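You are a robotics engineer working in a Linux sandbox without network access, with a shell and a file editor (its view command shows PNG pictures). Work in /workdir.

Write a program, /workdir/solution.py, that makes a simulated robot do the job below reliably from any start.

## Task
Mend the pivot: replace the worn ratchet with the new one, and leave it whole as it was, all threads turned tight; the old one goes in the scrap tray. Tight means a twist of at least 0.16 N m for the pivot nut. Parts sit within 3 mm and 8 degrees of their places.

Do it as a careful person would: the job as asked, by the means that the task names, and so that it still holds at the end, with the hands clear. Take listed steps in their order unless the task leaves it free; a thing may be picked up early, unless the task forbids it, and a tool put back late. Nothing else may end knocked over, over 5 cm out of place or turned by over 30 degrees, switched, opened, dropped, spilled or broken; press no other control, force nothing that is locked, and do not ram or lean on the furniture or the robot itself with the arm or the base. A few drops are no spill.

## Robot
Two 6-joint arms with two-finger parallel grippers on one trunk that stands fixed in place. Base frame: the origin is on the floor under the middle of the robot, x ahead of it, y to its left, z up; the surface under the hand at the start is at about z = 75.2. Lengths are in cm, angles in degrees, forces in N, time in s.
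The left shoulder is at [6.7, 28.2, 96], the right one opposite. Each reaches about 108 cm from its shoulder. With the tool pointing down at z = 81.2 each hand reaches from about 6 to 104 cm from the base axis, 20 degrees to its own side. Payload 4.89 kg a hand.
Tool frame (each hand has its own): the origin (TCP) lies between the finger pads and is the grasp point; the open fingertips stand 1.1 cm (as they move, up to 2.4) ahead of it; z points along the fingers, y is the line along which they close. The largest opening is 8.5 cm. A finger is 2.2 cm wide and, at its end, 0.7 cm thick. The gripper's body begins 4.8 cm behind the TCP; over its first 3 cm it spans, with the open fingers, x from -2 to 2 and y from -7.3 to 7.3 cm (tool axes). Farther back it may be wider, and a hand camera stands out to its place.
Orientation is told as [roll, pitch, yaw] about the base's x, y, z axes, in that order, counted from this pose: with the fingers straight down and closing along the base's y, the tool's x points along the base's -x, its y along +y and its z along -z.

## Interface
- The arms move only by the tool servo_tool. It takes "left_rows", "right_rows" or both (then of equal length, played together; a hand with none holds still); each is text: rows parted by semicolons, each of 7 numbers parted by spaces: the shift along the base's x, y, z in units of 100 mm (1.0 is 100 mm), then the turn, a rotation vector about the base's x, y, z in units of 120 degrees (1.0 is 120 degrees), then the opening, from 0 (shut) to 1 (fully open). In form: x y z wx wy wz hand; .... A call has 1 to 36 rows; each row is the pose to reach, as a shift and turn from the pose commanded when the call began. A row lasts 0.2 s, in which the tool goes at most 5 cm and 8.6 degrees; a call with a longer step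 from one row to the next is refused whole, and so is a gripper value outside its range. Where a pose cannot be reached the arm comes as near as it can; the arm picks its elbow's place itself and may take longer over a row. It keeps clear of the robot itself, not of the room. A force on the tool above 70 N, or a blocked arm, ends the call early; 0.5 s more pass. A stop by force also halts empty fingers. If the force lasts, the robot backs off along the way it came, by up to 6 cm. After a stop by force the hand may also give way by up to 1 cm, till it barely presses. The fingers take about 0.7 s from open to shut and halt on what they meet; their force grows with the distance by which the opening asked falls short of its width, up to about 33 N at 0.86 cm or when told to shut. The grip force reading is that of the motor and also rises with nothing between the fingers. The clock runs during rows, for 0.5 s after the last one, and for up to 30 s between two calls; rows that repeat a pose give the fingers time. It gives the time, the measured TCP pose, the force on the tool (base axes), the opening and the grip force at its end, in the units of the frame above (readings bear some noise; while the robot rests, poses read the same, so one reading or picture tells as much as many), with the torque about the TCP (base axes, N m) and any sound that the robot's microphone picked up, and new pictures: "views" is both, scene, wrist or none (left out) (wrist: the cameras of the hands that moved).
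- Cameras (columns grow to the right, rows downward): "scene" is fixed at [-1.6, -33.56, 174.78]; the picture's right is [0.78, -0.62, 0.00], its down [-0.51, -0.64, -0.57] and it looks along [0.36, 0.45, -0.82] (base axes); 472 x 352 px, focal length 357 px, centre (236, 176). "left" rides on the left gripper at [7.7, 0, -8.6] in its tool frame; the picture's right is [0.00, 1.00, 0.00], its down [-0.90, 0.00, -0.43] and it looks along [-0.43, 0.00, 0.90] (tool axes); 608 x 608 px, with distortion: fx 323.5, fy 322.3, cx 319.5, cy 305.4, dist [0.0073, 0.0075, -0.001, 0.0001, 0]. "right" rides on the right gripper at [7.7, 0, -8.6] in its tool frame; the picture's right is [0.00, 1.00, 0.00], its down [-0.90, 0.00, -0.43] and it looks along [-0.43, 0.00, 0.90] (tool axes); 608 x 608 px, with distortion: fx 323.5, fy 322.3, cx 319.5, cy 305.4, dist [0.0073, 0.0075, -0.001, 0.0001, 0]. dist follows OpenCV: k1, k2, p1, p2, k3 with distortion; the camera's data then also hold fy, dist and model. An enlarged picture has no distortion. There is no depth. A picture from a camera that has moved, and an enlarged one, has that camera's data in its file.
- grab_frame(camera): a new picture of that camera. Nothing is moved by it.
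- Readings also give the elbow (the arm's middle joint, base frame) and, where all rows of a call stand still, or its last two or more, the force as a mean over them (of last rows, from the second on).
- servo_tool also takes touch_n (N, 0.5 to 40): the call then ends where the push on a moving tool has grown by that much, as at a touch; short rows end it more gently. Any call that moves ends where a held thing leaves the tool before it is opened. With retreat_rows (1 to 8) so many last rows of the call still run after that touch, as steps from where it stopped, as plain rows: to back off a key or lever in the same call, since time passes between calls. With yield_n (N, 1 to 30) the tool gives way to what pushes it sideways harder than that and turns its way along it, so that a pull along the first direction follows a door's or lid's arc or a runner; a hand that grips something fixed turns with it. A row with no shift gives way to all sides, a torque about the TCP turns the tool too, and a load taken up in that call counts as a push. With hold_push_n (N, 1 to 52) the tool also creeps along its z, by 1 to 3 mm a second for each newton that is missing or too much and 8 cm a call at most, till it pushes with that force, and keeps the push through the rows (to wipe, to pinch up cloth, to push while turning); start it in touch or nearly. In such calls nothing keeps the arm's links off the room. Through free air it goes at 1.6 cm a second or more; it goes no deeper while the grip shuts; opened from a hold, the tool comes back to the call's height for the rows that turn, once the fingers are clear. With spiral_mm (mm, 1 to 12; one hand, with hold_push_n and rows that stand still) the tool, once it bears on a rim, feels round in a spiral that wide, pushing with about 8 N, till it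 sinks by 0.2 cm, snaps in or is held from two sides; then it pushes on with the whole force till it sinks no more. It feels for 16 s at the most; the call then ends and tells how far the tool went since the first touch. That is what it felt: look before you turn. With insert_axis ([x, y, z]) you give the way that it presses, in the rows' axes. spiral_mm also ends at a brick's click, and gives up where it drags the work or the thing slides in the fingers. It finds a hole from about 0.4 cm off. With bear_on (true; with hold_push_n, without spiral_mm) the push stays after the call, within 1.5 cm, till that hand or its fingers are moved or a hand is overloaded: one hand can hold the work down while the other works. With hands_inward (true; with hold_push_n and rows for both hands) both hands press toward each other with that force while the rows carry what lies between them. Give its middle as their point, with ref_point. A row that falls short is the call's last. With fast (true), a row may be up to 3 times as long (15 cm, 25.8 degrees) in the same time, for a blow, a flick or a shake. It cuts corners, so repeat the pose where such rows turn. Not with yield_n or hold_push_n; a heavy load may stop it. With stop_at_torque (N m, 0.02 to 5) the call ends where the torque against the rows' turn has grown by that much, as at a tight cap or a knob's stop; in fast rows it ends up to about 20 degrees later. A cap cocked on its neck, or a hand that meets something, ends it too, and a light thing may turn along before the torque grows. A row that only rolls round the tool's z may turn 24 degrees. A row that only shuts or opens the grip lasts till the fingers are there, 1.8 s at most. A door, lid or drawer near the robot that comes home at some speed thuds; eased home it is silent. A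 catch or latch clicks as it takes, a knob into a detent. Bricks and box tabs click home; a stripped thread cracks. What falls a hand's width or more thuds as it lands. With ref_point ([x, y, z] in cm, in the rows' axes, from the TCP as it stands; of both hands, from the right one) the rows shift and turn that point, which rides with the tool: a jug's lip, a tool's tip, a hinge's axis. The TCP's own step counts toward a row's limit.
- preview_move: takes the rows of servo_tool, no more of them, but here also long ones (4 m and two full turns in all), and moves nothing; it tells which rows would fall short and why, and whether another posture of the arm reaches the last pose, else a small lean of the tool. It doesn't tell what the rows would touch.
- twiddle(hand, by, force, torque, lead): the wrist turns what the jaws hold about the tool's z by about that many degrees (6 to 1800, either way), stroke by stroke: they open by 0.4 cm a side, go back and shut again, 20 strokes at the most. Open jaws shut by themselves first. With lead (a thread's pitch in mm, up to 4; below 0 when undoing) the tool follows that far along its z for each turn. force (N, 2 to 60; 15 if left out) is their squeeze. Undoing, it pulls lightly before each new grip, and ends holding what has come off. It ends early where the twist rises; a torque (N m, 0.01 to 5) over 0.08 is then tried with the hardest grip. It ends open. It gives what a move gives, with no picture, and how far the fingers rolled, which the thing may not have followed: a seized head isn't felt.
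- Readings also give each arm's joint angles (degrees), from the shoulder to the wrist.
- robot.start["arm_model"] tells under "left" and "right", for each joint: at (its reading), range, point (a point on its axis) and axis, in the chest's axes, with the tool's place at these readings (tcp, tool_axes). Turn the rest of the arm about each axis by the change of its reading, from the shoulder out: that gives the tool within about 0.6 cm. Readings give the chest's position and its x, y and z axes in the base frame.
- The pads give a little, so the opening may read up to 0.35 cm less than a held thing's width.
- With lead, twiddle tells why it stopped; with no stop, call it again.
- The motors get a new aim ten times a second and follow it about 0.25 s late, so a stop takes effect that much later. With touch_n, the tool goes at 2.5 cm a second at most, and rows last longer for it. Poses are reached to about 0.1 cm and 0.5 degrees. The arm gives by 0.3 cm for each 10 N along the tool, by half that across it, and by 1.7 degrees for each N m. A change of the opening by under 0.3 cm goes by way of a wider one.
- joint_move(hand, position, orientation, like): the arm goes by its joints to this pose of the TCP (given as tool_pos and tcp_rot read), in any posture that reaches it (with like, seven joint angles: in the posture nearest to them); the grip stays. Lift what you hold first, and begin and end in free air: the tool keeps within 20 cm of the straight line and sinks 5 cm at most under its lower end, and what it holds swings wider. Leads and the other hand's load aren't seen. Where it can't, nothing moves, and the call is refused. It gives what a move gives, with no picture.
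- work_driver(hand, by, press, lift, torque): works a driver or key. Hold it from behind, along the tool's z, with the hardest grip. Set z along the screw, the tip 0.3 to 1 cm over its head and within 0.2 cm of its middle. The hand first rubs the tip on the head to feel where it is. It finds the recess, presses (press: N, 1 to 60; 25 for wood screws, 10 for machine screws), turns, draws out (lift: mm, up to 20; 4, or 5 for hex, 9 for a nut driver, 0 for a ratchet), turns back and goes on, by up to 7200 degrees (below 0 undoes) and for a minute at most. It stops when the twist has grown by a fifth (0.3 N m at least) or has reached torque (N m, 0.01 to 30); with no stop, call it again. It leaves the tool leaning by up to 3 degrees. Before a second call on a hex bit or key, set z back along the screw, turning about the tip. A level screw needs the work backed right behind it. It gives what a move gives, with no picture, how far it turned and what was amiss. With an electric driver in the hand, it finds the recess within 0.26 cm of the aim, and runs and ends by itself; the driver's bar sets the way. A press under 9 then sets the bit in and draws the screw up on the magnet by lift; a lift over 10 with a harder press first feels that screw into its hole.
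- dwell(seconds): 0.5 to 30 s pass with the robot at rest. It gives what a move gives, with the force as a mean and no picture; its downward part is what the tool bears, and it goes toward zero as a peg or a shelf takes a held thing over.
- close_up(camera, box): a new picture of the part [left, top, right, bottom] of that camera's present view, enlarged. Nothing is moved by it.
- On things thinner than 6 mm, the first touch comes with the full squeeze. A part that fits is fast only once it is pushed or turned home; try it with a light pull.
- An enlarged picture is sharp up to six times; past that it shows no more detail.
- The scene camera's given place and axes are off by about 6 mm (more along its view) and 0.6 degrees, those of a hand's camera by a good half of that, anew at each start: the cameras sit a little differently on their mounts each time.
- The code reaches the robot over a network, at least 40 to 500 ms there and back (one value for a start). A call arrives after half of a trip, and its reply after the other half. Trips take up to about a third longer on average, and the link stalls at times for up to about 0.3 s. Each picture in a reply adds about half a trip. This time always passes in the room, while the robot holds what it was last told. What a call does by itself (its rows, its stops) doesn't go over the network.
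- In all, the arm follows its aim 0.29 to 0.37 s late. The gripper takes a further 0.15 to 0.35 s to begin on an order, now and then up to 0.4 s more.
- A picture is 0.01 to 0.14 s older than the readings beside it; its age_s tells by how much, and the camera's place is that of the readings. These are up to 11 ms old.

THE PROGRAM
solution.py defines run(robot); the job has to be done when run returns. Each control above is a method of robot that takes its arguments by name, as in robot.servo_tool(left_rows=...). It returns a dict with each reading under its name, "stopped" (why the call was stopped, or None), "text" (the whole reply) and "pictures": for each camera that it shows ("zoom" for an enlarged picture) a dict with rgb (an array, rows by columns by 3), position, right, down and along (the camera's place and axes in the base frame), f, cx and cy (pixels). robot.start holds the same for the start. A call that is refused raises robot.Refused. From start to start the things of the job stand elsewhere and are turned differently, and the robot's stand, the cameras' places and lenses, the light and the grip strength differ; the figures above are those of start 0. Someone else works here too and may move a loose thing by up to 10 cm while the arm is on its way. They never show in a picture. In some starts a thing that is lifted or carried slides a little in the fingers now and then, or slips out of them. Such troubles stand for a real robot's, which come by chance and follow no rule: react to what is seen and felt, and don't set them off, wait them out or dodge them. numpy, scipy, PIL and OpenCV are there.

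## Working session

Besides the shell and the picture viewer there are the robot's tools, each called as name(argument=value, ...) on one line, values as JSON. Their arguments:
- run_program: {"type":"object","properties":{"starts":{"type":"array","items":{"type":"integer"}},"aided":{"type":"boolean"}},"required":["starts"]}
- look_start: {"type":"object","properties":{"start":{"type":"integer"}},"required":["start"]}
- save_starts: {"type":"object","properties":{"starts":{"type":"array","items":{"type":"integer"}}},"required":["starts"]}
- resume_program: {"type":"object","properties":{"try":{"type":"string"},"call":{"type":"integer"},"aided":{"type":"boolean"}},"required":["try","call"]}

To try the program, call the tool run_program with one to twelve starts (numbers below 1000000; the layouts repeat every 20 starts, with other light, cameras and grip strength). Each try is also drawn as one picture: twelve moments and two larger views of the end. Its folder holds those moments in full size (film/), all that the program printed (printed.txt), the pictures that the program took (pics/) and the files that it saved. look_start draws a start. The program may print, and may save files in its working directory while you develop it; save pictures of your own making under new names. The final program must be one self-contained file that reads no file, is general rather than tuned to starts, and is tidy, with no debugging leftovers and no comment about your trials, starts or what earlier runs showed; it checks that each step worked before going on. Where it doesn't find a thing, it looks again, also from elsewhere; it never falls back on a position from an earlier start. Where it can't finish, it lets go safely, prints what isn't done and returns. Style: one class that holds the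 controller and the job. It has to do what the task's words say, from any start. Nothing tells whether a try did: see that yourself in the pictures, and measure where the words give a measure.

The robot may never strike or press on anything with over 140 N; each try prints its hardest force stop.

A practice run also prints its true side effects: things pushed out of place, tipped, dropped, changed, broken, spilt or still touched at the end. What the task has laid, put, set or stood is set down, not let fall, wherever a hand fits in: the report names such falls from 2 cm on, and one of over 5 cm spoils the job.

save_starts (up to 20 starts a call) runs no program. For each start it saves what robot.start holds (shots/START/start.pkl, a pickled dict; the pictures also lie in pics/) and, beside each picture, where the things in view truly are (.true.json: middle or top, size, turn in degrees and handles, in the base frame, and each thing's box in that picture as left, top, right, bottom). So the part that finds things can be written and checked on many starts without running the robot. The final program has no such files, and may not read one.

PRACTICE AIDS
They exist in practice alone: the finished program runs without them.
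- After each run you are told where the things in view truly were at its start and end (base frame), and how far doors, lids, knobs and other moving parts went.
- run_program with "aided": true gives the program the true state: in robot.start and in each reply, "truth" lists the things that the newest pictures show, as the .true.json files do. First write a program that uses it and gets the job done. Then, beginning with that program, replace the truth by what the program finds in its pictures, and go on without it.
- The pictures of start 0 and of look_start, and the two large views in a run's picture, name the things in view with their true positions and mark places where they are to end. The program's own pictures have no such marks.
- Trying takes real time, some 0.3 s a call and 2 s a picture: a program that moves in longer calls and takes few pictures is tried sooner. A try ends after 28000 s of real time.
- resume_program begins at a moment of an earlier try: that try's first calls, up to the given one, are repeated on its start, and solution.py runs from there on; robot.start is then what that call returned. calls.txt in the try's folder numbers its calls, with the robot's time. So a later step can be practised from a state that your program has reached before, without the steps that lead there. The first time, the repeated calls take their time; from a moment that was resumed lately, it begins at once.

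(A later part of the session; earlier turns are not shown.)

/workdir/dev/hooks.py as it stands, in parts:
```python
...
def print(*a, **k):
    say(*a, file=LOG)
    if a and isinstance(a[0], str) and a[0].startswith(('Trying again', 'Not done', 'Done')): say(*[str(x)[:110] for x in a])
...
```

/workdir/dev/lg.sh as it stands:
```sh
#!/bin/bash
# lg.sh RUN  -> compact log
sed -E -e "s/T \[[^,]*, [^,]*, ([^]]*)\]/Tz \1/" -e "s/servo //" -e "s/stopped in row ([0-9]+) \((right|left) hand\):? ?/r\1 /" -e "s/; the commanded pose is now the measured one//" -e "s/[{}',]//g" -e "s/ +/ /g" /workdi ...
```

run_program(starts=[0,1,2,3,4,5], aided=true)

```text
start 0: the program ran to its end; ended at 516 s after 269 calls; force stops 2, the hardest at 87 N; side effects: none; picture: runs/016_start0/film.png
truly, at the start (base frame, cm): new ratchet middle [26.0, -14.0, 76.9], turned -90.0 degrees; visor carrier middle [42.9, 5.6, 104.7], turned -90.0 degrees; pivot cover middle [42.9, 4.4, 105.4], turned -90.0 degrees; pawl middle [42.9, 1.4, 103.6], turned -90.0 degrees; pivot nut middle [42.9, 4.5, 106.3], turned -90.0 degrees; worn ratchet middle [42.9, 4.4, 103.4], turned -90.0 degrees; scrap tray top [27.1, 19.8, 76.2], turned -90.0 degrees; green helmet middle [43.2, 4.2, 91.9], turned -90.0 degrees
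truly, at the end (base frame, cm): new ratchet middle [43.0, 4.7, 103.4], turned -91.0 degrees; damper ring middle [43.0, 4.7, 104.1], turned -91.0 degrees; visor carrier middle [43.1, 5.9, 104.7], turned -92.0 degrees; pivot cover middle [25.3, 4.9, 76.1], turned -179.0 degrees; pawl middle [42.9, 1.6, 103.6], turned -92.0 degrees; pivot nut middle [36.9, -7.8, 76.3], turned 109.0 degrees; worn ratchet middle [27.0, 19.7, 76.5], turned 179.0 degrees; scrap tray top [27.1, 19.8, 76.2], turned -90.0 degrees; green helmet middle [43.2, 4.2, 91.9], turned -92.0 degrees; cradle board middle [40.0, 4.0, 77.6], turned -90.0 degrees; pivot leaflet middle [69.5, 4.0, 89.0], turned -90.0 degrees; scrap tray middle [27.1, 19.8, 77.2], turned -90.0 degrees; green cloth middle [30.8, 38.4, 76.9]; pink cloth middle [46.1, 36.2, 76.4]
Trying again: stopped in row 11 (right hand): the force on the tool passed its limit at 87 N (the readings are
Trying again: stopped in row 9 (right hand): the force on the tool passed its limit at 70 N (the readings are 
Trying again: the pivot nut is not where it was.
Trying again: the fingers did not close on the nut.
Trying again: the fingers did not close on the nut.
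EXC RuntimeError('the fingers did not close on the nut')
real 1218.339278936386 clock 516.5 calls 269

start 1: the program ran to its end; ended at 676 s after 316 calls; force stops 3, the hardest at 70 N; side effects: none; picture: runs/016_start1/film.png
truly, at the start (base frame, cm): new ratchet middle [31.0, -19.0, 76.9], turned -90.0 degrees; visor carrier middle [47.9, 0.6, 104.7], turned -90.0 degrees; pivot cover middle [47.9, -0.6, 105.4], turned -90.0 degrees; pawl middle [47.9, -3.6, 103.6], turned -90.0 degrees; pivot nut middle [47.9, -0.5, 106.3], turned -90.0 degrees; worn ratchet middle [47.9, -0.6, 103.4], turned -90.0 degrees; scrap tray top [32.1, 14.8, 76.2], turned -90.0 degrees; green helmet middle [48.2, -0.8, 91.9], turned -90.0 degrees
truly, at the end (base frame, cm): new ratchet middle [48.0, -0.7, 103.4], turned -90.0 degrees; damper ring middle [47.9, -0.7, 104.1], turned -88.0 degrees; visor carrier middle [48.0, 0.5, 104.7], turned -90.0 degrees; pivot cover middle [30.4, -6.1, 76.1], turned -180.0 degrees; pawl middle [47.9, -3.7, 103.5], turned -90.0 degrees; pivot nut middle [48.0, -0.7, 106.3], turned 112.0 degrees; worn ratchet middle [31.9, 14.8, 76.5], turned -165.0 degrees; scrap tray top [32.1, 14.8, 76.2], turned -90.0 degrees; green cloth middle [35.8, 33.4, 76.9]; green helmet middle [48.2, -0.8, 91.9], turned -90.0 degrees; divider middle [46.5, -44.7, 78.8], turned 0.0 degrees
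Trying again: stopped in row 9 (right hand): the force on the tool passed its limit at 70 N (the readings are 
Trying again: stopped in row 9 (right hand): the force on the tool passed its limit at 70 N (the readings are 
Trying again: stopped in row 9 (right hand): the force on the tool passed its limit at 70 N (the readings are 
real 1607.6160237789154 clock 676.0 calls 316

start 2: the program ran to its end; ended at 230 s after 118 calls; force stops 4, the hardest at 70 N; side effects: helmet green is still touched; pivot cover is still touched; picture: runs/016_start2/film.png
truly, at the start (base frame, cm): new ratchet middle [31.0, -29.0, 76.9], turned -90.0 degrees; visor carrier middle [47.9, -9.4, 104.7], turned -90.0 degrees; pivot cover middle [47.9, -10.6, 105.4], turned -90.0 degrees; pawl middle [47.9, -13.6, 103.6], turned -90.0 degrees; pivot nut middle [47.9, -10.5, 106.3], turned -90.0 degrees; worn ratchet middle [47.9, -10.6, 103.4], turned -90.0 degrees; scrap tray top [32.1, 4.8, 76.2], turned -90.0 degrees; green helmet middle [48.2, -10.8, 91.9], turned -90.0 degrees
truly, at the end (base frame, cm): new ratchet middle [31.0, -29.0, 76.9], turned -90.0 degrees; visor carrier middle [48.6, -9.4, 104.7], turned -89.0 degrees; pivot cover middle [31.1, -15.8, 89.6], turned -162.0 degrees; pawl middle [48.5, -13.7, 103.6], turned -89.0 degrees; pivot nut middle [36.8, -30.8, 76.3], turned -158.0 degrees; worn ratchet middle [48.5, -10.7, 103.4], turned -89.0 degrees; scrap tray top [32.1, 4.8, 76.2], turned -90.0 degrees; green helmet middle [48.4, -10.8, 91.9], turned -89.0 degrees; cradle board middle [45.0, -11.0, 77.6], turned -90.0 degrees; scrap tray middle [32.1, 4.8, 77.2], turned -90.0 degrees; cloth caddy middle [52.0, -43.2, 77.0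], turned -90.0 degrees; green cloth middle [35.8, 23.4, 76.9]; pivot leaflet middle [74.5, -11.0, 89.0], turned -90.0 degrees; divider middle [46.5, -54.7, 78.8], turned 0.0 degrees; divider stand middle [46.5, -54.7, 76.0], turned -90.0 degrees; pink cloth middle [51.1, 21.2, 76.4]
Trying again: stopped in row 9 (right hand): the force on the tool passed its limit at 70 N (the readings are 
Trying again: stopped in row 9 (right hand): the force on the tool passed its limit at 70 N (the readings are 
Trying again: stopped in row 9 (right hand): the force on the tool passed its limit at 70 N (the readings are 
EXC RuntimeError('stopped in row 9 (right hand): the force on the tool passed its limit at 70 N (the readings are from after the stop); the commanded pose is now the measured one')
real 596.7380676269531 clock 229.7 calls 118

start 3: the program ran to its end; ended at 288 s after 125 calls; force stops 4, the hardest at 98 N; side effects: helmet green is still touched; pivot cover is still touched; picture: runs/016_start3/film.png
truly, at the start (base frame, cm): new ratchet middle [26.0, -19.0, 76.9], turned -90.0 degrees; visor carrier middle [42.9, 0.6, 104.7], turned -90.0 degrees; pivot cover middle [42.9, -0.6, 105.4], turned -90.0 degrees; pawl middle [42.9, -3.6, 103.6], turned -90.0 degrees; pivot nut middle [42.9, -0.5, 106.3], turned -90.0 degrees; worn ratchet middle [42.9, -0.6, 103.4], turned -90.0 degrees; scrap tray top [27.1, 14.8, 76.2], turned -90.0 degrees; green helmet middle [43.2, -0.8, 91.9], turned -90.0 degrees
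truly, at the end (base frame, cm): new ratchet middle [26.0, -19.0, 76.9], turned -90.0 degrees; visor carrier middle [42.5, -1.0, 104.8], turned -92.0 degrees; pivot cover middle [26.5, -5.3, 88.6], turned 172.0 degrees; pawl middle [42.3, -5.1, 103.3], turned -93.0 degrees; pivot nut middle [31.9, -21.1, 76.3], turned 112.0 degrees; worn ratchet middle [42.4, -2.1, 103.4], turned -93.0 degrees; scrap tray top [27.1, 14.8, 76.2], turned -90.0 degrees; green helmet middle [42.7, -1.2, 91.9], turned -93.0 degrees; cradle board middle [40.0, -1.0, 77.6], turned -90.0 degrees; scrap tray middle [27.1, 14.8, 77.2], turned -90.0 degrees; cloth caddy middle [47.0, -33.2, 77.0], turned -90.0 degrees; green cloth middle [30.8, 33.4, 76.9]; pivot leaflet middle [69.5, -1.0, 89.0], turned -90.0 degrees; divider middle [41.5, -44.7, 78.8], turned 0.0 degrees; pink cloth middle [46.1, 31.2, 76.4]; divider stand middle [41.5, -44.7, 76.0], turned -90.0 degrees
Trying again: stopped in row 10 (right hand): the force on the tool passed its limit at 70 N (the readings are
Trying again: stopped in row 9 (right hand): the force on the tool passed its limit at 70 N (the readings are 
Trying again: stopped in row 9 (right hand): the force on the tool passed its limit at 70 N (the readings are 
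EXC RuntimeError('stopped in row 11 (right hand): the force on the tool passed its limit at 98 N (the readings are from after the stop); the commanded pose is now the measured one')
real 725.1365752220154 clock 287.9 calls 125

start 4: the program ran to its end; ended at 275 s after 123 calls; force stops 4, the hardest at 70 N; side effects: helmet green is still touched; pivot cover is still touched; picture: runs/016_start4/film.png
truly, at the start (base frame, cm): new ratchet middle [31.0, -14.0, 76.9], turned -90.0 degrees; visor carrier middle [47.9, 5.6, 104.7], turned -90.0 degrees; pivot cover middle [47.9, 4.4, 105.4], turned -90.0 degrees; pawl middle [47.9, 1.4, 103.6], turned -90.0 degrees; pivot nut middle [47.9, 4.5, 106.3], turned -90.0 degrees; worn ratchet middle [47.9, 4.4, 103.4], turned -90.0 degrees; scrap tray top [32.1, 19.8, 76.2], turned -90.0 degrees; green helmet middle [48.2, 4.2, 91.9], turned -90.0 degrees
truly, at the end (base frame, cm): new ratchet middle [31.0, -14.0, 76.9], turned -90.0 degrees; visor carrier middle [48.1, 5.4, 104.7], turned -92.0 degrees; pivot cover middle [30.5, -1.1, 89.4], turned 179.0 degrees; pawl middle [47.9, 1.2, 103.5], turned -92.0 degrees; pivot nut middle [36.8, -15.6, 76.3], turned 112.0 degrees; worn ratchet middle [48.0, 4.1, 103.4], turned -92.0 degrees; scrap tray top [32.1, 19.8, 76.2], turned -90.0 degrees; green helmet middle [48.2, 4.1, 91.9], turned -92.0 degrees; cradle board middle [45.0, 4.0, 77.6], turned -90.0 degrees; scrap tray middle [32.1, 19.8, 77.2], turned -90.0 degrees; cloth caddy middle [52.0, -28.2, 77.0], turned -90.0 degrees; green cloth middle [35.8, 38.4, 76.9]; divider middle [46.5, -39.7, 78.8], turned 0.0 degrees; pivot leaflet middle [74.5, 4.0, 89.0], turned -90.0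 degrees
Trying again: stopped in row 9 (right hand): the force on the tool passed its limit at 70 N (the readings are 
Trying again: stopped in row 9 (right hand): the force on the tool passed its limit at 70 N (the readings are 
Trying again: stopped in row 9 (right hand): the force on the tool passed its limit at 70 N (the readings are 
EXC RuntimeError('stopped in row 9 (right hand): the force on the tool passed its limit at 70 N (the readings are from after the stop); the commanded pose is now the measured one')
real 727.7962267398834 clock 274.9 calls 123

start 5: the program ran to its end; ended at 239 s after 126 calls; force stops 4, the hardest at 84 N; side effects: pivot cover is still touched; picture: runs/016_start5/film.png
truly, at the start (base frame, cm): new ratchet middle [31.0, -19.0, 76.9], turned -90.0 degrees; visor carrier middle [47.9, 0.6, 104.7], turned -90.0 degrees; pivot cover middle [47.9, -0.6, 105.4], turned -90.0 degrees; pawl middle [47.9, -3.6, 103.6], turned -90.0 degrees; pivot nut middle [47.9, -0.5, 106.3], turned -90.0 degrees; worn ratchet middle [47.9, -0.6, 103.4], turned -90.0 degrees; scrap tray top [32.1, 14.8, 76.2], turned -90.0 degrees; green helmet middle [48.2, -0.8, 91.9], turned -90.0 degrees
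truly, at the end (base frame, cm): new ratchet middle [31.0, -19.0, 76.9], turned -90.0 degrees; visor carrier middle [48.1, 0.4, 104.7], turned -92.0 degrees; pivot cover middle [30.5, -6.1, 89.5], turned 172.0 degrees; pawl middle [47.9, -3.8, 103.5], turned -92.0 degrees; pivot nut middle [36.8, -21.0, 76.3], turned 116.0 degrees; worn ratchet middle [48.0, -0.8, 103.4], turned -91.0 degrees; scrap tray top [32.1, 14.8, 76.2], turned -90.0 degrees; green helmet middle [48.2, -0.9, 91.9], turned -92.0 degrees; cradle board middle [45.0, -1.0, 77.6], turned -90.0 degrees; scrap tray middle [32.1, 14.8, 77.2], turned -90.0 degrees; cloth caddy middle [52.0, -33.2, 77.0], turned -90.0 degrees; green cloth middle [35.8, 33.4, 76.9]; divider middle [46.5, -44.7, 78.8], turned 0.0 degrees; pivot leaflet middle [74.5, -1.0, 89.0], turned -90.0 degrees; divider stand middle [46.5, -44.7, 76.0], turned -90.0 degrees
Trying again: stopped in row 3 (right hand): the held thing left the tool; the commanded pose is now the measu
Trying again: stopped in row 10 (right hand): the force on the tool passed its limit at 84 N (the readings are
Trying again: stopped in row 9 (right hand): the force on the tool passed its limit at 70 N (the readings are 
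Trying again: stopped in row 9 (right hand): the force on the tool passed its limit at 70 N (the readings are 
EXC RuntimeError('stopped in row 9 (right hand): the force on the tool passed its limit at 70 N (the readings are from after the stop); the commanded pose is now the measured one')
real 665.3760709762573 clock 238.9 calls 126
```

View /workdir/runs/016_start4/film.png

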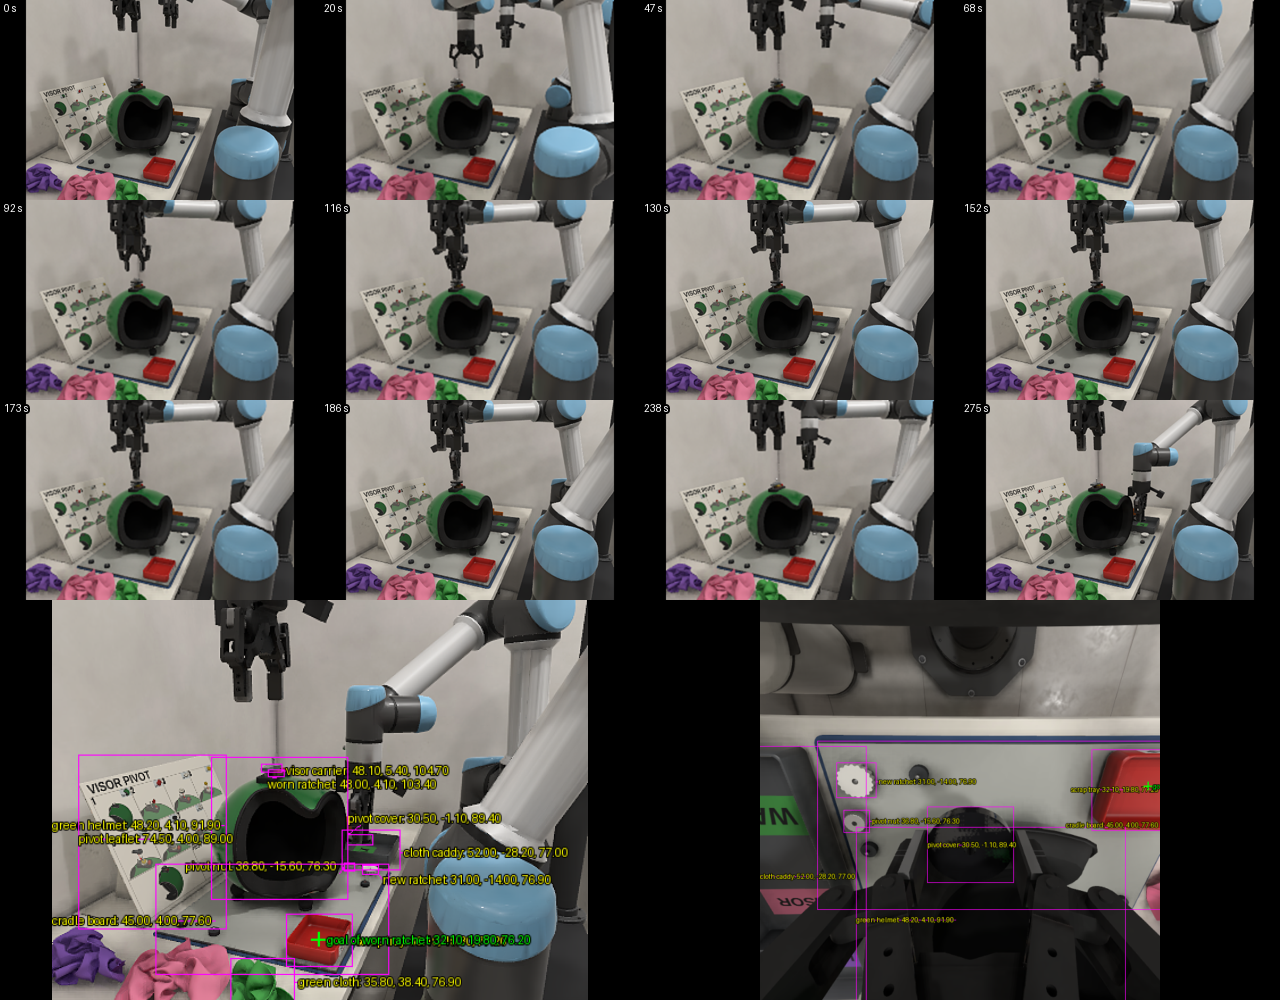

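```bash
cd /workdir; dev/lg.sh 016_start1 170 | sed -n '/step 2:/,/step 4:/p' | sed -E 's/\(green helmet/H/; s/\(pivot nut/N/'
```

```text
===== step 2: take off the pivot nut
#44 t=91 r [47.86 1.13 111.6] [0.3 0.3 90.4] F [-0.6 0.2 0.1] Tz 0.0 o 5.66 g 0.0 
 see v[45] pivot nut: match 0.92 support 0.68 [ 48.026 -0.572 105.76 ] hd 90.3 tilt [1. 1.2] (truth [47.9 -0.5 106.3] -90.0 1)
#46 t=93 r [47.99 -0.39 110.03] [1.3 0.8 90.4] F [-0.4 -0.3 0.0] Tz 0.01 o 3.76 g 0.1 
#47 t=96 r [47.97 -0.56 108.37] [1.3 0.9 90.5] F [0.1 1.3 -0.1] Tz -0.02 o 3.76 g 0.1 touch_n: 4.0 
#48 t=98 r [47.96 -0.61 108.37] [-1.1 -1.0 -90.0] F [0.3 -0.2 0.2] Tz -0.01 o 3.66 g 0.0 
#49 t=100 r [47.95 -0.6 108.38] [-1.1 -1.1 -89.8] F [-1.4 0.4 0.5] Tz 0.03 o 2.59 g 38.1 
#50 t=102 r [47.96 -0.59 108.36] [-1.6 -0.4 -67.0] F [-1.2 -0.2 0.5] Tz 0.0 o 3.57 g 0.0 
#51 t=103 r [47.98 -0.58 108.37] [-1.1 -0.5 -67.2] F [0.9 1.2 0.2] Tz 0.01 o 2.38 g 37.9 
#52 t=107 r [47.95 -0.52 108.46] [0.9 -1.3 -168.5] F [-3.0 -1.3 0.7] Tz -0.05 o 2.38 g 38.8 stop_at_torque: 0.4 
 TRUTH [H [48.2 -0.8 91.9] -90.0 1) N [48.0 -0.5 106.4] 169.0 1)]
#54 t=112 r [48.01 -0.6 108.4] [-0.4 -1.6 -123.7] F [-0.3 -0.2 -0.2] Tz 0.03 o 3.64 g 0.1 
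#55 t=114 r [47.98 -0.57 108.41] [-0.5 -1.5 -123.5] F [-1.3 0.7 0.0] Tz -0.02 o 2.39 g 38.0 
#56 t=118 r [48.0 -0.59 108.5] [0.7 -1.4 -168.6] F [-0.9 2.3 -3.1] Tz 0.0 o 2.39 g 38.8 stop_at_torque: 0.4 
 TRUTH [H [48.3 -0.8 91.9] -90.0 2) N [48.0 -0.5 106.5] 124.0 2)]
#58 t=122 r [48.01 -0.59 108.52] [-0.4 -1.6 -123.5] F [0.3 0.3 -0.1] Tz 0.01 o 3.59 g 0.1 
#59 t=124 r [47.97 -0.57 108.53] [-0.5 -1.6 -123.5] F [-1.5 1.0 1.3] Tz 0.01 o 2.39 g 38.3 
#60 t=128 r [47.94 -0.51 108.62] [0.8 -1.4 -168.4] F [-1.4 2.5 1.6] Tz -0.04 o 2.39 g 38.9 stop_at_torque: 0.4 
 TRUTH [H [48.2 -0.8 91.9] -90.0 2) N [48.0 -0.5 106.6] 79.0 2)]
#62 t=133 r [48.04 -0.61 108.66] [-0.2 -1.4 -123.7] F [-1.1 -0.4 0.8] Tz 0.02 o 3.59 g 0.1 
#63 t=134 r [47.94 -0.55 108.66] [-0.2 -1.4 -123.4] F [-0.4 0.0 0.7] Tz -0.01 o 3.59 g 0.1 
#64 t=136 r [47.93 -0.54 108.65] [-0.2 -1.4 -123.4] F [-0.8 0.0 0.3] Tz 0.01 o 2.4 g 38.7 
#65 t=140 r [47.89 -0.5 108.72] [0.7 -1.4 -168.2] F [-0.6 2.5 1.3] Tz -0.01 o 2.4 g 39.2 stop_at_torque: 0.4 
 TRUTH [H [48.2 -0.8 91.9] -89.0 2) N [48.0 -0.5 106.6] 34.0 2)]
#67 t=145 r [48.0 -0.52 108.78] [-0.5 -1.6 -123.5] F [0.1 -0.3 -0.2] Tz 0.02 o 3.58 g 0.1 
#68 t=147 r [47.96 -0.5 108.75] [-0.6 -1.6 -123.3] F [-1.8 0.7 -0.9] Tz 0.0 o 2.4 g 38.7 
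#69 t=151 r [47.93 -0.45 108.82] [0.8 -1.4 -168.5] F [0.3 0.9 0.6] Tz -0.02 o 2.4 g 39.2 stop_at_torque: 0.4 
 TRUTH [H [48.2 -0.8 91.9] -89.0 2) N [48.0 -0.5 106.7] -11.0 2)]
#71 t=156 r [48.0 -0.55 108.83] [-0.2 -1.7 -123.4] F [0.3 0.1 -0.6] Tz 0.0 o 3.58 g 0.0 
#72 t=157 r [47.96 -0.54 108.84] [-0.3 -1.6 -123.5] F [-1.0 0.1 -0.5] Tz 0.02 o 2.42 g 39.1 
#73 t=162 r [47.93 -0.45 108.92] [0.9 -1.4 -168.3] F [-1.4 0.8 -0.2] Tz -0.03 o 2.42 g 38.9 stop_at_torque: 0.4 
 TRUTH [H [48.2 -0.8 91.9] -89.0 2) N [48.0 -0.5 106.8] -56.0 2)]
#75 t=166 r [47.99 -0.53 108.89] [-0.4 -1.7 -123.6] F [-0.4 -0.8 -0.2] Tz -0.02 o 3.63 g 0.1 
#76 t=168 r [47.98 -0.51 108.89] [-0.5 -1.7 -123.3] F [-0.5 1.0 0.7] Tz 0.0 o 2.41 g 38.9 
#77 t=172 r [47.94 -0.45 108.97] [0.9 -1.5 -168.2] F [0.3 0.5 0.6] Tz 0.03 o 2.41 g 38.2 stop_at_torque: 0.2 
 TRUTH [H [48.2 -0.8 91.9] -89.0 2) N [48.0 -0.5 106.9] -101.0 2)]
#79 t=174 r [47.96 -0.43 108.97] [0.8 -1.4 -168.4] F [0.3 0.9 0.3] Tz 0.02 o 2.41 g 38.5 touch_n: 3.0 STOP r4 touch 
#80 t=178 r [47.92 -0.54 108.96] [-0.4 -1.4 -123.6] F [0.8 0.4 -0.3] Tz 0.02 o 3.6 g 0.0 
#81 t=180 r [47.96 -0.62 109.04] [-0.3 -1.5 -123.1] F [0.2 0.1 -0.1] Tz -0.02 o 3.6 g 0.1 
#82 t=181 r [47.94 -0.6 109.04] [-0.4 -1.5 -123.1] F [-1.1 0.8 -0.1] Tz 0.02 o 2.41 g 38.9 
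#83 t=185 r [47.91 -0.59 109.12] [0.9 -1.4 -168.5] F [-0.2 2.2 0.2] Tz -0.03 o 2.41 g 38.3 stop_at_torque: 0.2 
 TRUTH [H [48.2 -0.8 91.9] -89.0 2) N [48.1 -0.6 107.0] -146.0 2)]
#85 t=188 r [47.93 -0.61 109.63] [0.9 -1.4 -168.6] F [-0.1 -0.8 0.4] Tz 0.01 o 2.41 g 38.9 touch_n: 3.0 
#86 t=189 r [47.94 -0.61 109.62] [0.9 -1.4 -168.6] F [0.0 -0.1 -0.4] Tz -0.01 o 2.41 g 38.9 
#87 t=191 r [47.96 -0.58 110.24] [0.9 -1.4 -168.6] F [-0.1 -0.3 0.0] Tz -0.03 o 2.41 g 39.4 touch_n: 8.0 
#88 t=192 r [47.96 -0.63 112.03] [0.9 -1.4 -168.6] F [0.7 0.3 0.3] Tz -0.01 o 2.41 g 38.7 
#89 t=198 r [39.21 -10.83 111.83] [0.2 -0.2 27.3] F [-1.1 0.7 -0.3] Tz 0.03 o 2.41 g 38.4 
#90 t=199 r [37.87 -12.65 111.78] [-0.3 0.1 0.0] F [0.6 -0.3 -0.1] Tz -0.02 o 2.41 g 38.2 
#92 t=204 r [36.82 -20.66 111.88] [0.1 -0.2 90.1] F [-0.7 0.7 -0.5] Tz 0.02 o 2.41 g 38.7 
#93 t=207 r [36.74 -20.78 82.4] [0.1 -0.2 90.0] F [0.4 0.3 0.4] Tz -0.01 o 2.41 g 39.2 
#94 t=209 r [36.83 -20.58 79.62] [0.1 -0.1 90.0] F [-0.5 0.2 0.5] Tz 0.04 o 2.41 g 39.1 touch_n: 4.0 
#95 t=212 r [36.96 -20.67 78.5] [0.1 -0.1 90.0] F [0.0 0.1 0.2] Tz 0.03 o 2.41 g 38.5 touch_n: 3.0 STOP r10 touch 
#96 t=213 r [36.95 -20.67 78.5] [0.1 -0.1 90.0] F [0.0 -0.2 0.3] Tz -0.02 o 3.54 g 0.1 
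#97 t=215 r [36.91 -20.69 82.36] [0.1 -0.2 90.0] F [-0.5 -0.9 -0.1] Tz 0.01 o 3.54 g 0.0 
 see v[98] pivot nut: match 0.71 support 0.75 [ 37.074 -20.916 75.744] hd 90.0 tilt [-0.9 2.9] (truth [36.9 -20.9 76.3] 112.0 0)
== state098 real 611s stack [worn ratchet damper ring visor carrier pivot cover] held right: None left: None pivot [ 47.971 -0.62 103.076] hd 90.3 tilt [1.2 1. ]
===== step 3: take off the pivot cover
#99 t=218 r [36.85 -20.53 112.04] [-0.2 -0.2 90.0] F [-0.2 0.4 -0.4] Tz 0.0 o 8.26 g 0.2 
#100 t=221 r [47.86 0.93 111.57] [0.0 0.2 90.4] F [1.2 0.1 -0.3] Tz 0.0 o 8.26 g 0.0 
 see v[101] pivot cover: match 0.78 support 0.84 [ 48.071 -0.484 105.051] hd 90.3 tilt [1.5 1.1] (truth [48.0 -0.5 105.4] -89.0 2)
#102 t=224 r [47.94 -0.36 108.82] [1.3 0.9 90.5] F [-1.1 0.1 0.6] Tz 0.03 o 6.33 g 0.2 
#103 t=226 r [48.0 -0.56 107.13] [1.3 1.0 90.5] F [-0.4 0.4 0.0] Tz 0.0 o 6.31 g 0.0 touch_n: 4.0 
#104 t=228 r [48.01 -0.56 107.15] [1.3 1.0 90.5] F [0.6 -0.4 0.2] Tz 0.02 o 5.19 g 38.6 
#105 t=231 r [48.04 -0.46 109.8] [1.3 1.0 90.5] F [-0.5 0.1 -0.4] Tz 0.01 o 5.19 g 38.5 touch_n: 8.0 
#106 t=232 r [47.97 -0.51 111.95] [1.3 1.0 90.5] F [0.7 -0.2 0.7] Tz -0.02 o 5.19 g 38.7 
#107 t=236 r [37.98 -12.5 111.75] [-0.4 0.1 0.0] F [0.0 -0.1 0.1] Tz 0.03 o 5.19 g 38.5 
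#109 t=238 r [30.27 -6.07 111.74] [0.1 0.2 -0.4] F [-0.8 0.9 0.3] Tz 0.02 o 5.19 g 38.4 
#110 t=241 r [30.29 -5.97 91.24] [0.2 -0.4 0.1] F [0.0 0.0 1.2] Tz 0.02 o 5.19 g 39.1 STOP r9 the force on the tool passed its limit at 70 N (the readings are from after 
Trying again: r9 the force on the tool passed its limit at 70 N (the readings are from after the stop).
#111 t=244 r [30.18 -6.03 111.96] [0.0 0.1 0.2] F [0.5 0.6 -0.1] Tz -0.01 o 5.19 g 38.7 stops so far: 1 the hardest at 70 N
#112 t=246 r [37.94 -12.6 111.8] [0.0 0.1 0.2] F [0.5 1.1 -0.3] Tz 0.0 o 5.19 g 38.6 stops so far: 1 the hardest at 70 N
#114 t=248 r [30.22 -5.99 111.75] [0.0 0.1 0.1] F [0.0 -0.1 0.6] Tz 0.02 o 5.19 g 38.9 stops so far: 1 the hardest at 70 N
#115 t=251 r [30.45 -5.89 91.28] [0.2 -0.5 0.1] F [0.5 -0.4 0.1] Tz 0.02 o 5.19 g 38.5 STOP r9 the force on the tool passed its limit at 70 N (the readings are from after
Trying again: r9 the force on the tool passed its limit at 70 N (the readings are from after the stop).
#116 t=255 r [30.36 -5.85 111.96] [0.0 0.1 0.1] F [0.5 0.0 -0.2] Tz -0.01 o 5.19 g 38.6 stops so far: 2 the hardest at 70 N
#117 t=256 r [37.86 -12.67 111.89] [-0.3 0.1 0.2] F [0.5 0.2 -0.4] Tz -0.02 o 5.19 g 38.7 stops so far: 2 the hardest at 70 N
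#119 t=259 r [30.04 -6.01 111.69] [-0.3 0.1 0.1] F [-0.3 0.6 0.6] Tz 0.03 o 5.19 g 39.0 stops so far: 2 the hardest at 70 N
#120 t=262 r [30.23 -6.1 81.83] [-0.2 0.1 0.2] F [0.6 0.8 -1.1] Tz 0.02 o 5.19 g 38.9 stops so far: 2 the hardest at 70 N
#121 t=264 r [30.32 -6.06 79.05] [-0.3 0.1 0.1] F [-0.1 0.2 0.3] Tz -0.02 o 5.19 g 38.1 touch_n: 4.0 stops so far: 2 the hardest at 70 N
#122 t=266 r [30.29 -6.06 77.89] [-0.3 0.1 0.2] F [-0.1 -0.4 -0.8] Tz 0.03 o 5.19 g 38.7 touch_n: 3.0 STOP r10 touch stops so far: 2 the hardest at 70 N
#123 t=268 r [30.29 -6.06 77.89] [-0.3 0.1 0.1] F [0.1 -0.4 -0.1] Tz -0.01 o 6.06 g 0.1 stops so far: 2 the hardest at 70 N
#124 t=270 r [30.31 -6.06 81.94] [-0.3 0.1 0.2] F [0.3 -0.8 0.6] Tz -0.04 o 6.06 g 0.1 stops so far: 2 the hardest at 70 N
 see v[125] pivot cover: match 1.07 support 0.98 [30.544 -6.105 75.781] hd -0.0 tilt [0. 0.] (truth [30.4 -6.1 76.1] -180.0 0)
== state125 real 734s stack [worn ratchet damper ring visor carrier] held right: None left: None pivot [ 48.031 -0.52 103.073] hd 90.3 tilt [1.2 1. ]
===== step 4: take off the visor carrier
```

```bash
cd /workdir; grep -h "passed its limit" runs/016_start*/log.txt | grep "^#" | cut -c1-125; for s in 0 1; do echo; dev/lg.sh 016_start$s 200 | grep -E "^=====|Trying|height|twist|excess|see v.*(truth|in tool)" | sed -n '/step 4/,$p' | sed -E 's/ hd / /; s/tilt //g; s/match //; s/support //'; done
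```

```text
#108 t=215 servo r [25.78, 5.04, 90.61] [1.7, -7.0, -1.9] F [0.8, -0.2, -0.8] T [-0.05, 0.04, 0.0] o 5.19 g 32.7  STOP stoppe
#236 t=459 servo r [25.53, 5.01, 91.85] [0.2, -0.4, -0.2] F [-3.1, -1.1, 1.8] T [0.08, -0.32, -0.09] o 7.19 g 0.0  STOP stopp
#110 t=241 servo r [30.29, -5.97, 91.24] [0.2, -0.4, 0.1] F [0.0, 0.0, 1.2] T [-0.02, 0.0, 0.02] o 5.19 g 39.1  STOP stopped 
#115 t=251 servo r [30.45, -5.89, 91.28] [0.2, -0.5, 0.1] F [0.5, -0.4, 0.1] T [0.02, 0.07, 0.02] o 5.19 g 38.5  STOP stopped
#242 t=516 servo r [30.22, -5.92, 91.18] [0.3, -0.3, 0.0] F [-3.0, -1.7, 1.2] T [0.13, -0.27, 0.0] o 7.15 g 0.0  STOP stopped
#103 t=202 servo r [30.72, -15.63, 91.58] [0.2, -0.2, 0.0] F [-0.9, -0.2, 0.4] T [0.03, -0.11, -0.03] o 5.19 g 40.4  STOP sto
#108 t=211 servo r [30.67, -15.92, 91.44] [0.1, -0.7, -0.1] F [2.2, 0.9, 0.6] T [-0.03, 0.16, 0.01] o 5.19 g 40.7  STOP stopp
#113 t=221 servo r [30.6, -15.76, 91.51] [0.1, -0.1, 0.0] F [-3.7, -1.3, 3.4] T [0.19, -0.44, -0.05] o 5.19 g 40.5  STOP stop
#118 t=230 servo r [30.55, -15.83, 91.44] [0.1, 0.0, 0.1] F [-1.7, -2.3, 1.4] T [0.12, -0.3, -0.03] o 4.93 g 39.9  STOP stopp
#110 t=254 servo r [25.99, -5.61, 91.55] [0.3, -0.8, -0.3] F [-0.2, 0.8, 0.4] T [-0.01, 0.03, -0.02] o 5.18 g 30.0  STOP stop
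#115 t=265 servo r [25.69, -5.59, 91.51] [0.2, -0.3, 0.1] F [-1.9, 0.3, 1.4] T [0.02, -0.21, -0.03] o 5.18 g 29.7  STOP stopp
#120 t=276 servo r [26.09, -5.5, 91.7] [0.1, -0.2, 0.0] F [1.0, 0.6, -0.3] T [-0.06, 0.11, 0.02] o 5.18 g 29.8  STOP stopped 
#125 t=288 servo r [26.4, -5.39, 90.43] [5.0, -8.5, -1.4] F [0.6, -0.1, 5.5] T [0.01, -0.27, -0.03] o 5.18 g 29.9  STOP stopp
#108 t=243 servo r [30.46, -1.06, 91.12] [0.2, -0.6, -0.3] F [-0.4, 0.2, 0.2] T [0.0, 0.01, -0.01] o 5.17 g 37.9  STOP stoppe
#113 t=253 servo r [30.46, -1.04, 91.22] [-0.1, -0.2, 0.0] F [-1.3, -0.3, -0.5] T [0.01, -0.01, 0.0] o 5.17 g 38.6  STOP stop
#118 t=264 servo r [30.44, -1.1, 91.16] [0.0, -0.4, 0.0] F [-0.5, -0.6, 0.5] T [0.03, 0.0, 0.0] o 5.17 g 37.9  STOP stopped i
#123 t=275 servo r [30.42, -1.08, 91.13] [0.1, -0.5, -0.1] F [0.4, 1.3, -0.9] T [-0.02, 0.03, 0.0] o 5.17 g 38.1  STOP stoppe
#111 t=211 servo r [31.21, -5.89, 89.69] [5.7, -8.5, -1.7] F [1.1, 0.4, -1.0] T [-0.02, 0.1, -0.02] o 5.19 g 42.0  STOP stopp
#116 t=220 servo r [30.39, -6.13, 91.07] [0.2, -1.0, -0.1] F [0.9, -0.7, 0.3] T [0.0, 0.04, -0.02] o 5.14 g 39.6  STOP stoppe
#121 t=229 servo r [30.53, -5.65, 91.37] [0.2, -0.3, -0.1] F [1.3, -0.6, 1.4] T [0.0, 0.09, -0.01] o 5.14 g 39.2  STOP stoppe
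#126 t=239 servo r [30.67, -6.16, 91.25] [0.2, -0.2, -0.1] F [0.9, 0.2, 0.8] T [-0.01, 0.04, -0.04] o 5.14 g 39.3  STOP stopp

===== step 4: take off the visor carrier
 see v[122] visor carrier: 0.68 0.78 [ 42.949 4.589 104.374] 87.9 [1.5 2.1] (truth [43.1 5.9 104.7] -92.0 3)
 see v[136] visor carrier: 0.86 0.76 [ 41.413 -15.98 75.764] 88.4 [0.2 0.5] (truth [41.5 -14.7 76.1] -92.0 0)
===== step 5: take off the damper ring
 see v[139] damper ring: 0.81 0.84 [ 42.941 4.596 103.734] 89.4 [1.5 1.6] (truth [43.0 4.7 104.1] -93.0 3)
 see v[153] damper ring: 1.13 0.99 [24.368 -1.945 75.756] -0.1 [0.2 0. ] (truth [24.4 -1.9 76.1] -180.0 0)
===== step 6: put the worn ratchet in the scrap tray
 see v[157] worn ratchet: 0.53 0.60 [ 43.123 4.724 102.673] 89.4 [1.4 2.2] (truth [43.1 4.7 103.4] -92.0 3)
 see v[171] worn ratchet: 0.87 0.72 [27.21 19.679 75.843] 0.1 [ 0.2 -0.1] (truth [27.0 19.7 76.5] 179.0 0)
===== step 7: put on the new ratchet
 see v[176] new ratchet: 1.00 0.95 [ 25.979 -14.076 76.649] -1.9 [0. 0.1] (truth [26.0 -14.0 76.9] -90.0 0)
 see v[176 178] new ratchet: 0.93 0.89 [ 25.969 -14.054 76.597] -1.9 [ 0. -0.2] (truth [26.0 -14.0 76.9] -90.0 0)
 see v[186] new ratchet: 0.73 0.91 [ 43.231 9.185 110.067] -2.4 [ 0.4 -0.1] in tool [-0.103 0.002 -2.208] hd -91.6 [ 0.2 -0.4] (truth [43.3 9.2 110.4] -90.0 0)
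 height 0.12 seat 0.0 lateral [ 0.048 -0.007 0.118]
 see v[193] new ratchet: 0.59 0.80 [ 42.984 4.627 103.092] 96.9 [1.4 2. ] (truth [43.0 4.7 103.4] -91.0 3)
===== step 8: put on the damper ring
 see v[196] damper ring: 1.16 0.99 [24.335 -1.954 75.762] -0.1 [ 0. -0.1] (truth [24.4 -1.9 76.1] -180.0 0)
 see v[196 198] damper ring: 1.18 0.86 [24.257 -1.937 75.937] -0.1 [ 1.4 -0.4] (truth [24.4 -1.9 76.1] -180.0 0)
 see v[206] damper ring: 0.70 0.91 [ 43.238 9.311 109.523] 88.0 [-0.3 0.1] in tool [ 0.19 -0.003 -2.528] hd -0.1 [0.4 0.6] (truth [43.3 9.4 109.8] -91.0 0)
 height 2.6 seat 0.7 lateral [0.035 0.056 2.603]
 height 0.72 seat 0.7 lateral [0.008 0.046 0.722]
 see v[214] damper ring: 0.80 0.86 [ 42.96 4.653 103.72 ] 88.3 [1.6 1.8] (truth [43.0 4.7 104.1] -91.0 3)
===== step 9: put on the visor carrier
 see v[217] visor carrier: 0.93 0.79 [ 41.426 -15.977 75.725] 88.2 [0.1 0.4] (truth [41.5 -14.7 76.1] -92.0 0)
 see v[217 219] visor carrier: 0.94 0.79 [ 41.424 -15.983 75.739] 88.2 [0.2 0.4] (truth [41.5 -14.7 76.1] -92.0 0)
 see v[227] visor carrier: 0.80 0.82 [ 43.319 9.299 109.707] 85.5 [-0.1 0.5] in tool [ 0.053 -0.003 -2.406] hd -2.5 [0.5 0.3] (truth [43.5 10.6 110.1] -95.0 1)
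 height 1.23 seat 1.3 lateral [0.016 0.025 1.226]
 see v[234] visor carrier: 0.63 0.80 [ 43.018 4.595 104.345] 88.3 [1.6 2. ] (truth [43.1 5.9 104.7] -92.0 3)
===== step 10: put on the pivot cover
Trying again: r9 the force on the tool passed its limit at 70 N (the readings are from after the stop).
 see v[239] pivot cover: 0.35 0.46 [ 43.063 5.02 104.895] 88.3 [2.9 0.9] (truth [25.3 4.9 76.1] -179.0 0)
===== step 11: put on the nut and turn it tight
 see v[242] pivot nut: 0.86 0.79 [ 31.797 -15.79 75.607] 90.1 [-1.4 1. ] (truth [31.8 -15.8 76.3] 112.0 0)
 see v[242 244] pivot nut: 0.19 0.31 [ 32.41 -15.843 75.849] 90.1 [-0.6 2.3] (truth [34.4 -11.7 76.4] 106.0 0)
Trying again: the pivot nut is not where it was.
 see v[247] pivot nut: 0.42 0.48 [ 43.031 3.522 106.638] 88.3 [1.2 0.8] (truth [36.9 -7.8 76.3] 109.0 0)
 see v[249] pivot nut: 0.42 0.49 [ 43.019 3.456 106.767] 88.3 [1.1 0.8] (truth [36.9 -7.8 76.3] 109.0 0)
Trying again: the fingers did not close on the nut.
 see v[257] pivot nut: 0.43 0.62 [ 42.927 3.011 107.341] 88.3 [1.2 1.2] (truth [36.9 -7.8 76.3] 109.0 0)
Trying again: the fingers did not close on the nut.
 see v[265] pivot nut: 0.45 0.62 [ 42.893 2.903 107.458] 88.3 [1.3 1.2] (truth [36.9 -7.8 76.3] 109.0 0)

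===== step 4: take off the visor carrier
 see v[128] visor carrier: 0.77 0.81 [ 48.038 -0.57 104.385] 89.9 [1.5 1.2] (truth [48.0 0.7 104.7] -90.0 2)
 see v[142] visor carrier: 0.81 0.75 [ 46.964 -20.643 75.789] 87.9 [0.5 0.2] (truth [46.9 -19.4 76.1] -92.0 0)
===== step 5: take off the damper ring
 see v[145] damper ring: 0.86 0.85 [ 48.055 -0.577 103.755] 90.2 [1.4 0.6] (truth [48.0 -0.6 104.0] -90.0 2)
 see v[159] damper ring: 1.14 0.99 [29.509 0.391 75.789] 0.2 [-0.1 -0.1] (truth [29.4 0.4 76.1] -179.0 0)
===== step 6: put the worn ratchet in the scrap tray
 see v[163] worn ratchet: 0.53 0.58 [ 47.976 -0.386 102.689] 90.3 [1.7 1.4] (truth [47.9 -0.6 103.4] -90.0 2)
 see v[177] worn ratchet: 0.83 0.73 [32.061 14.828 75.84 ] -0.0 [0.3 0.2] (truth [31.9 14.8 76.5] -165.0 0)
===== step 7: put on the new ratchet
 see v[182] new ratchet: 0.97 0.96 [ 31.092 -19.022 76.646] -2.0 [ 0.1 -0. ] (truth [31.0 -19.0 76.9] -90.0 0)
 see v[182 184] new ratchet: 0.95 0.95 [ 31.096 -19.007 76.606] -2.0 [ 0. -0.3] (truth [31.0 -19.0 76.9] -90.0 0)
 see v[192] new ratchet: 0.79 0.94 [ 48.04 4.172 109.779] -2.0 [ 0.9 -0.2] in tool [-0.071 0.005 -2.327] hd -92.2 [-0.1 -0.8] (truth [47.9 4.2 110.1] -90.0 1)
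 height 0.0 seat 0.0 lateral [ 0.012 -0.024 0.005]
 see v[199] new ratchet: 0.70 0.86 [ 48.125 -0.574 103.088] 98.4 [1.5 0.6] (truth [48.0 -0.6 103.4] -90.0 2)
===== step 8: put on the damper ring
 see v[202] damper ring: 1.17 0.99 [29.532 0.387 75.788] 0.2 [-0.1 -0.1] (truth [29.4 0.4 76.1] -179.0 0)
 see v[202 204] damper ring: 1.18 0.97 [29.506 0.391 75.849] 0.2 [ 0.4 -0.1] (truth [29.4 0.4 76.1] -179.0 0)
 see v[212] damper ring: 0.75 0.93 [ 48.088 3.872 109.577] 90.8 [-0.9 -0.4] in tool [ 0.051 -0.009 -2.467] hd -0.1 [-0.3 0.8] (truth [48.0 3.9 109.9] -88.0 1)
 height 0.7 seat 0.7 lateral [-0.067 0.054 0.7 ]
 see v[219] damper ring: 0.84 0.89 [ 48.024 -0.657 103.737] 90.7 [1.5 0.5] (truth [47.9 -0.7 104.0] -88.0 2)
===== step 9: put on the visor carrier
 see v[222] visor carrier: 0.91 0.79 [ 46.935 -20.639 75.766] 87.8 [0.2 0.2] (truth [46.9 -19.4 76.1] -92.0 0)
 see v[222 224] visor carrier: 0.84 0.69 [ 46.955 -20.66 75.818] 87.8 [-0.1 0.3] (truth [46.9 -19.4 76.1] -92.0 0)
 see v[232] visor carrier: 0.92 0.87 [ 47.841 4.041 109.788] 88.5 [0.4 0.6] in tool [ 0.12 0.004 -2.377] hd -2.0 [ 0.8 -0.5] (truth [47.8 5.3 110.2] -92.0 1)
 height 1.25 seat 1.3 lateral [-0.031 -0.021 1.246]
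 see v[240] visor carrier: 0.65 0.73 [ 48.103 -0.677 104.377] 91.0 [1.5 1.1] (truth [48.0 0.6 104.7] -89.0 2)
===== step 10: put on the pivot cover
Trying again: r9 the force on the tool passed its limit at 70 N (the readings are from after the stop).
 see v[245] pivot cover: 0.28 0.42 [ 48.136 -0.209 104.832] 90.6 [ 1.1 -2.4] (truth [30.4 -6.1 76.1] -180.0 0)
===== step 11: put on the nut and turn it tight
 see v[248] pivot nut: 0.87 0.78 [ 37.06 -20.894 75.648] 90.0 [-0.9 2.7] (truth [36.9 -20.9 76.3] 112.0 0)
 see v[248 250] pivot nut: 0.73 0.74 [ 37.052 -20.935 75.743] 90.0 [-0.8 3. ] (truth [36.9 -20.9 76.3] 112.0 0)
 see v[258] pivot nut: 0.78 0.67 [ 48.053 3.901 109.911] 90.8 [-0.7 2.9] in tool [ 0.029 -0.009 -2.344] hd 0.1 [2.8 0.8] (truth [48.0 3.9 110.6] 113.0 0)
 height 3.12 seat 3.1799999999999997 lateral [-0.026 0.041 3.118]
 see v[270] pivot nut: 0.92 0.72 [ 48.131 -0.704 106.341] 90.7 [1.1 1.2] (truth [48.0 -0.6 106.8] -106.0 2)
 twist 0.517 height 2.7
 excess -0.037025314928371245
```

```bash
cd /workdir; ls runs/016_start4/film; python3 - <<'E'
import cv2,glob
f=sorted(glob.glob('/workdir/runs/016_start4/film/*'))
im=cv2.imread(f[-1]); print(f[-3:], im.shape)
E
```

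```text
00_0s.png
01_20s.png
02_47s.png
03_68s.png
04_92s.png
05_116s.png
06_130s.png
07_152s.png
08_173s.png
09_186s.png
10_238s.png
11_275s.png
['/workdir/runs/016_start4/film/09_186s.png', '/workdir/runs/016_start4/film/10_238s.png', '/workdir/runs/016_start4/film/11_275s.png'] (400, 640, 3)
```

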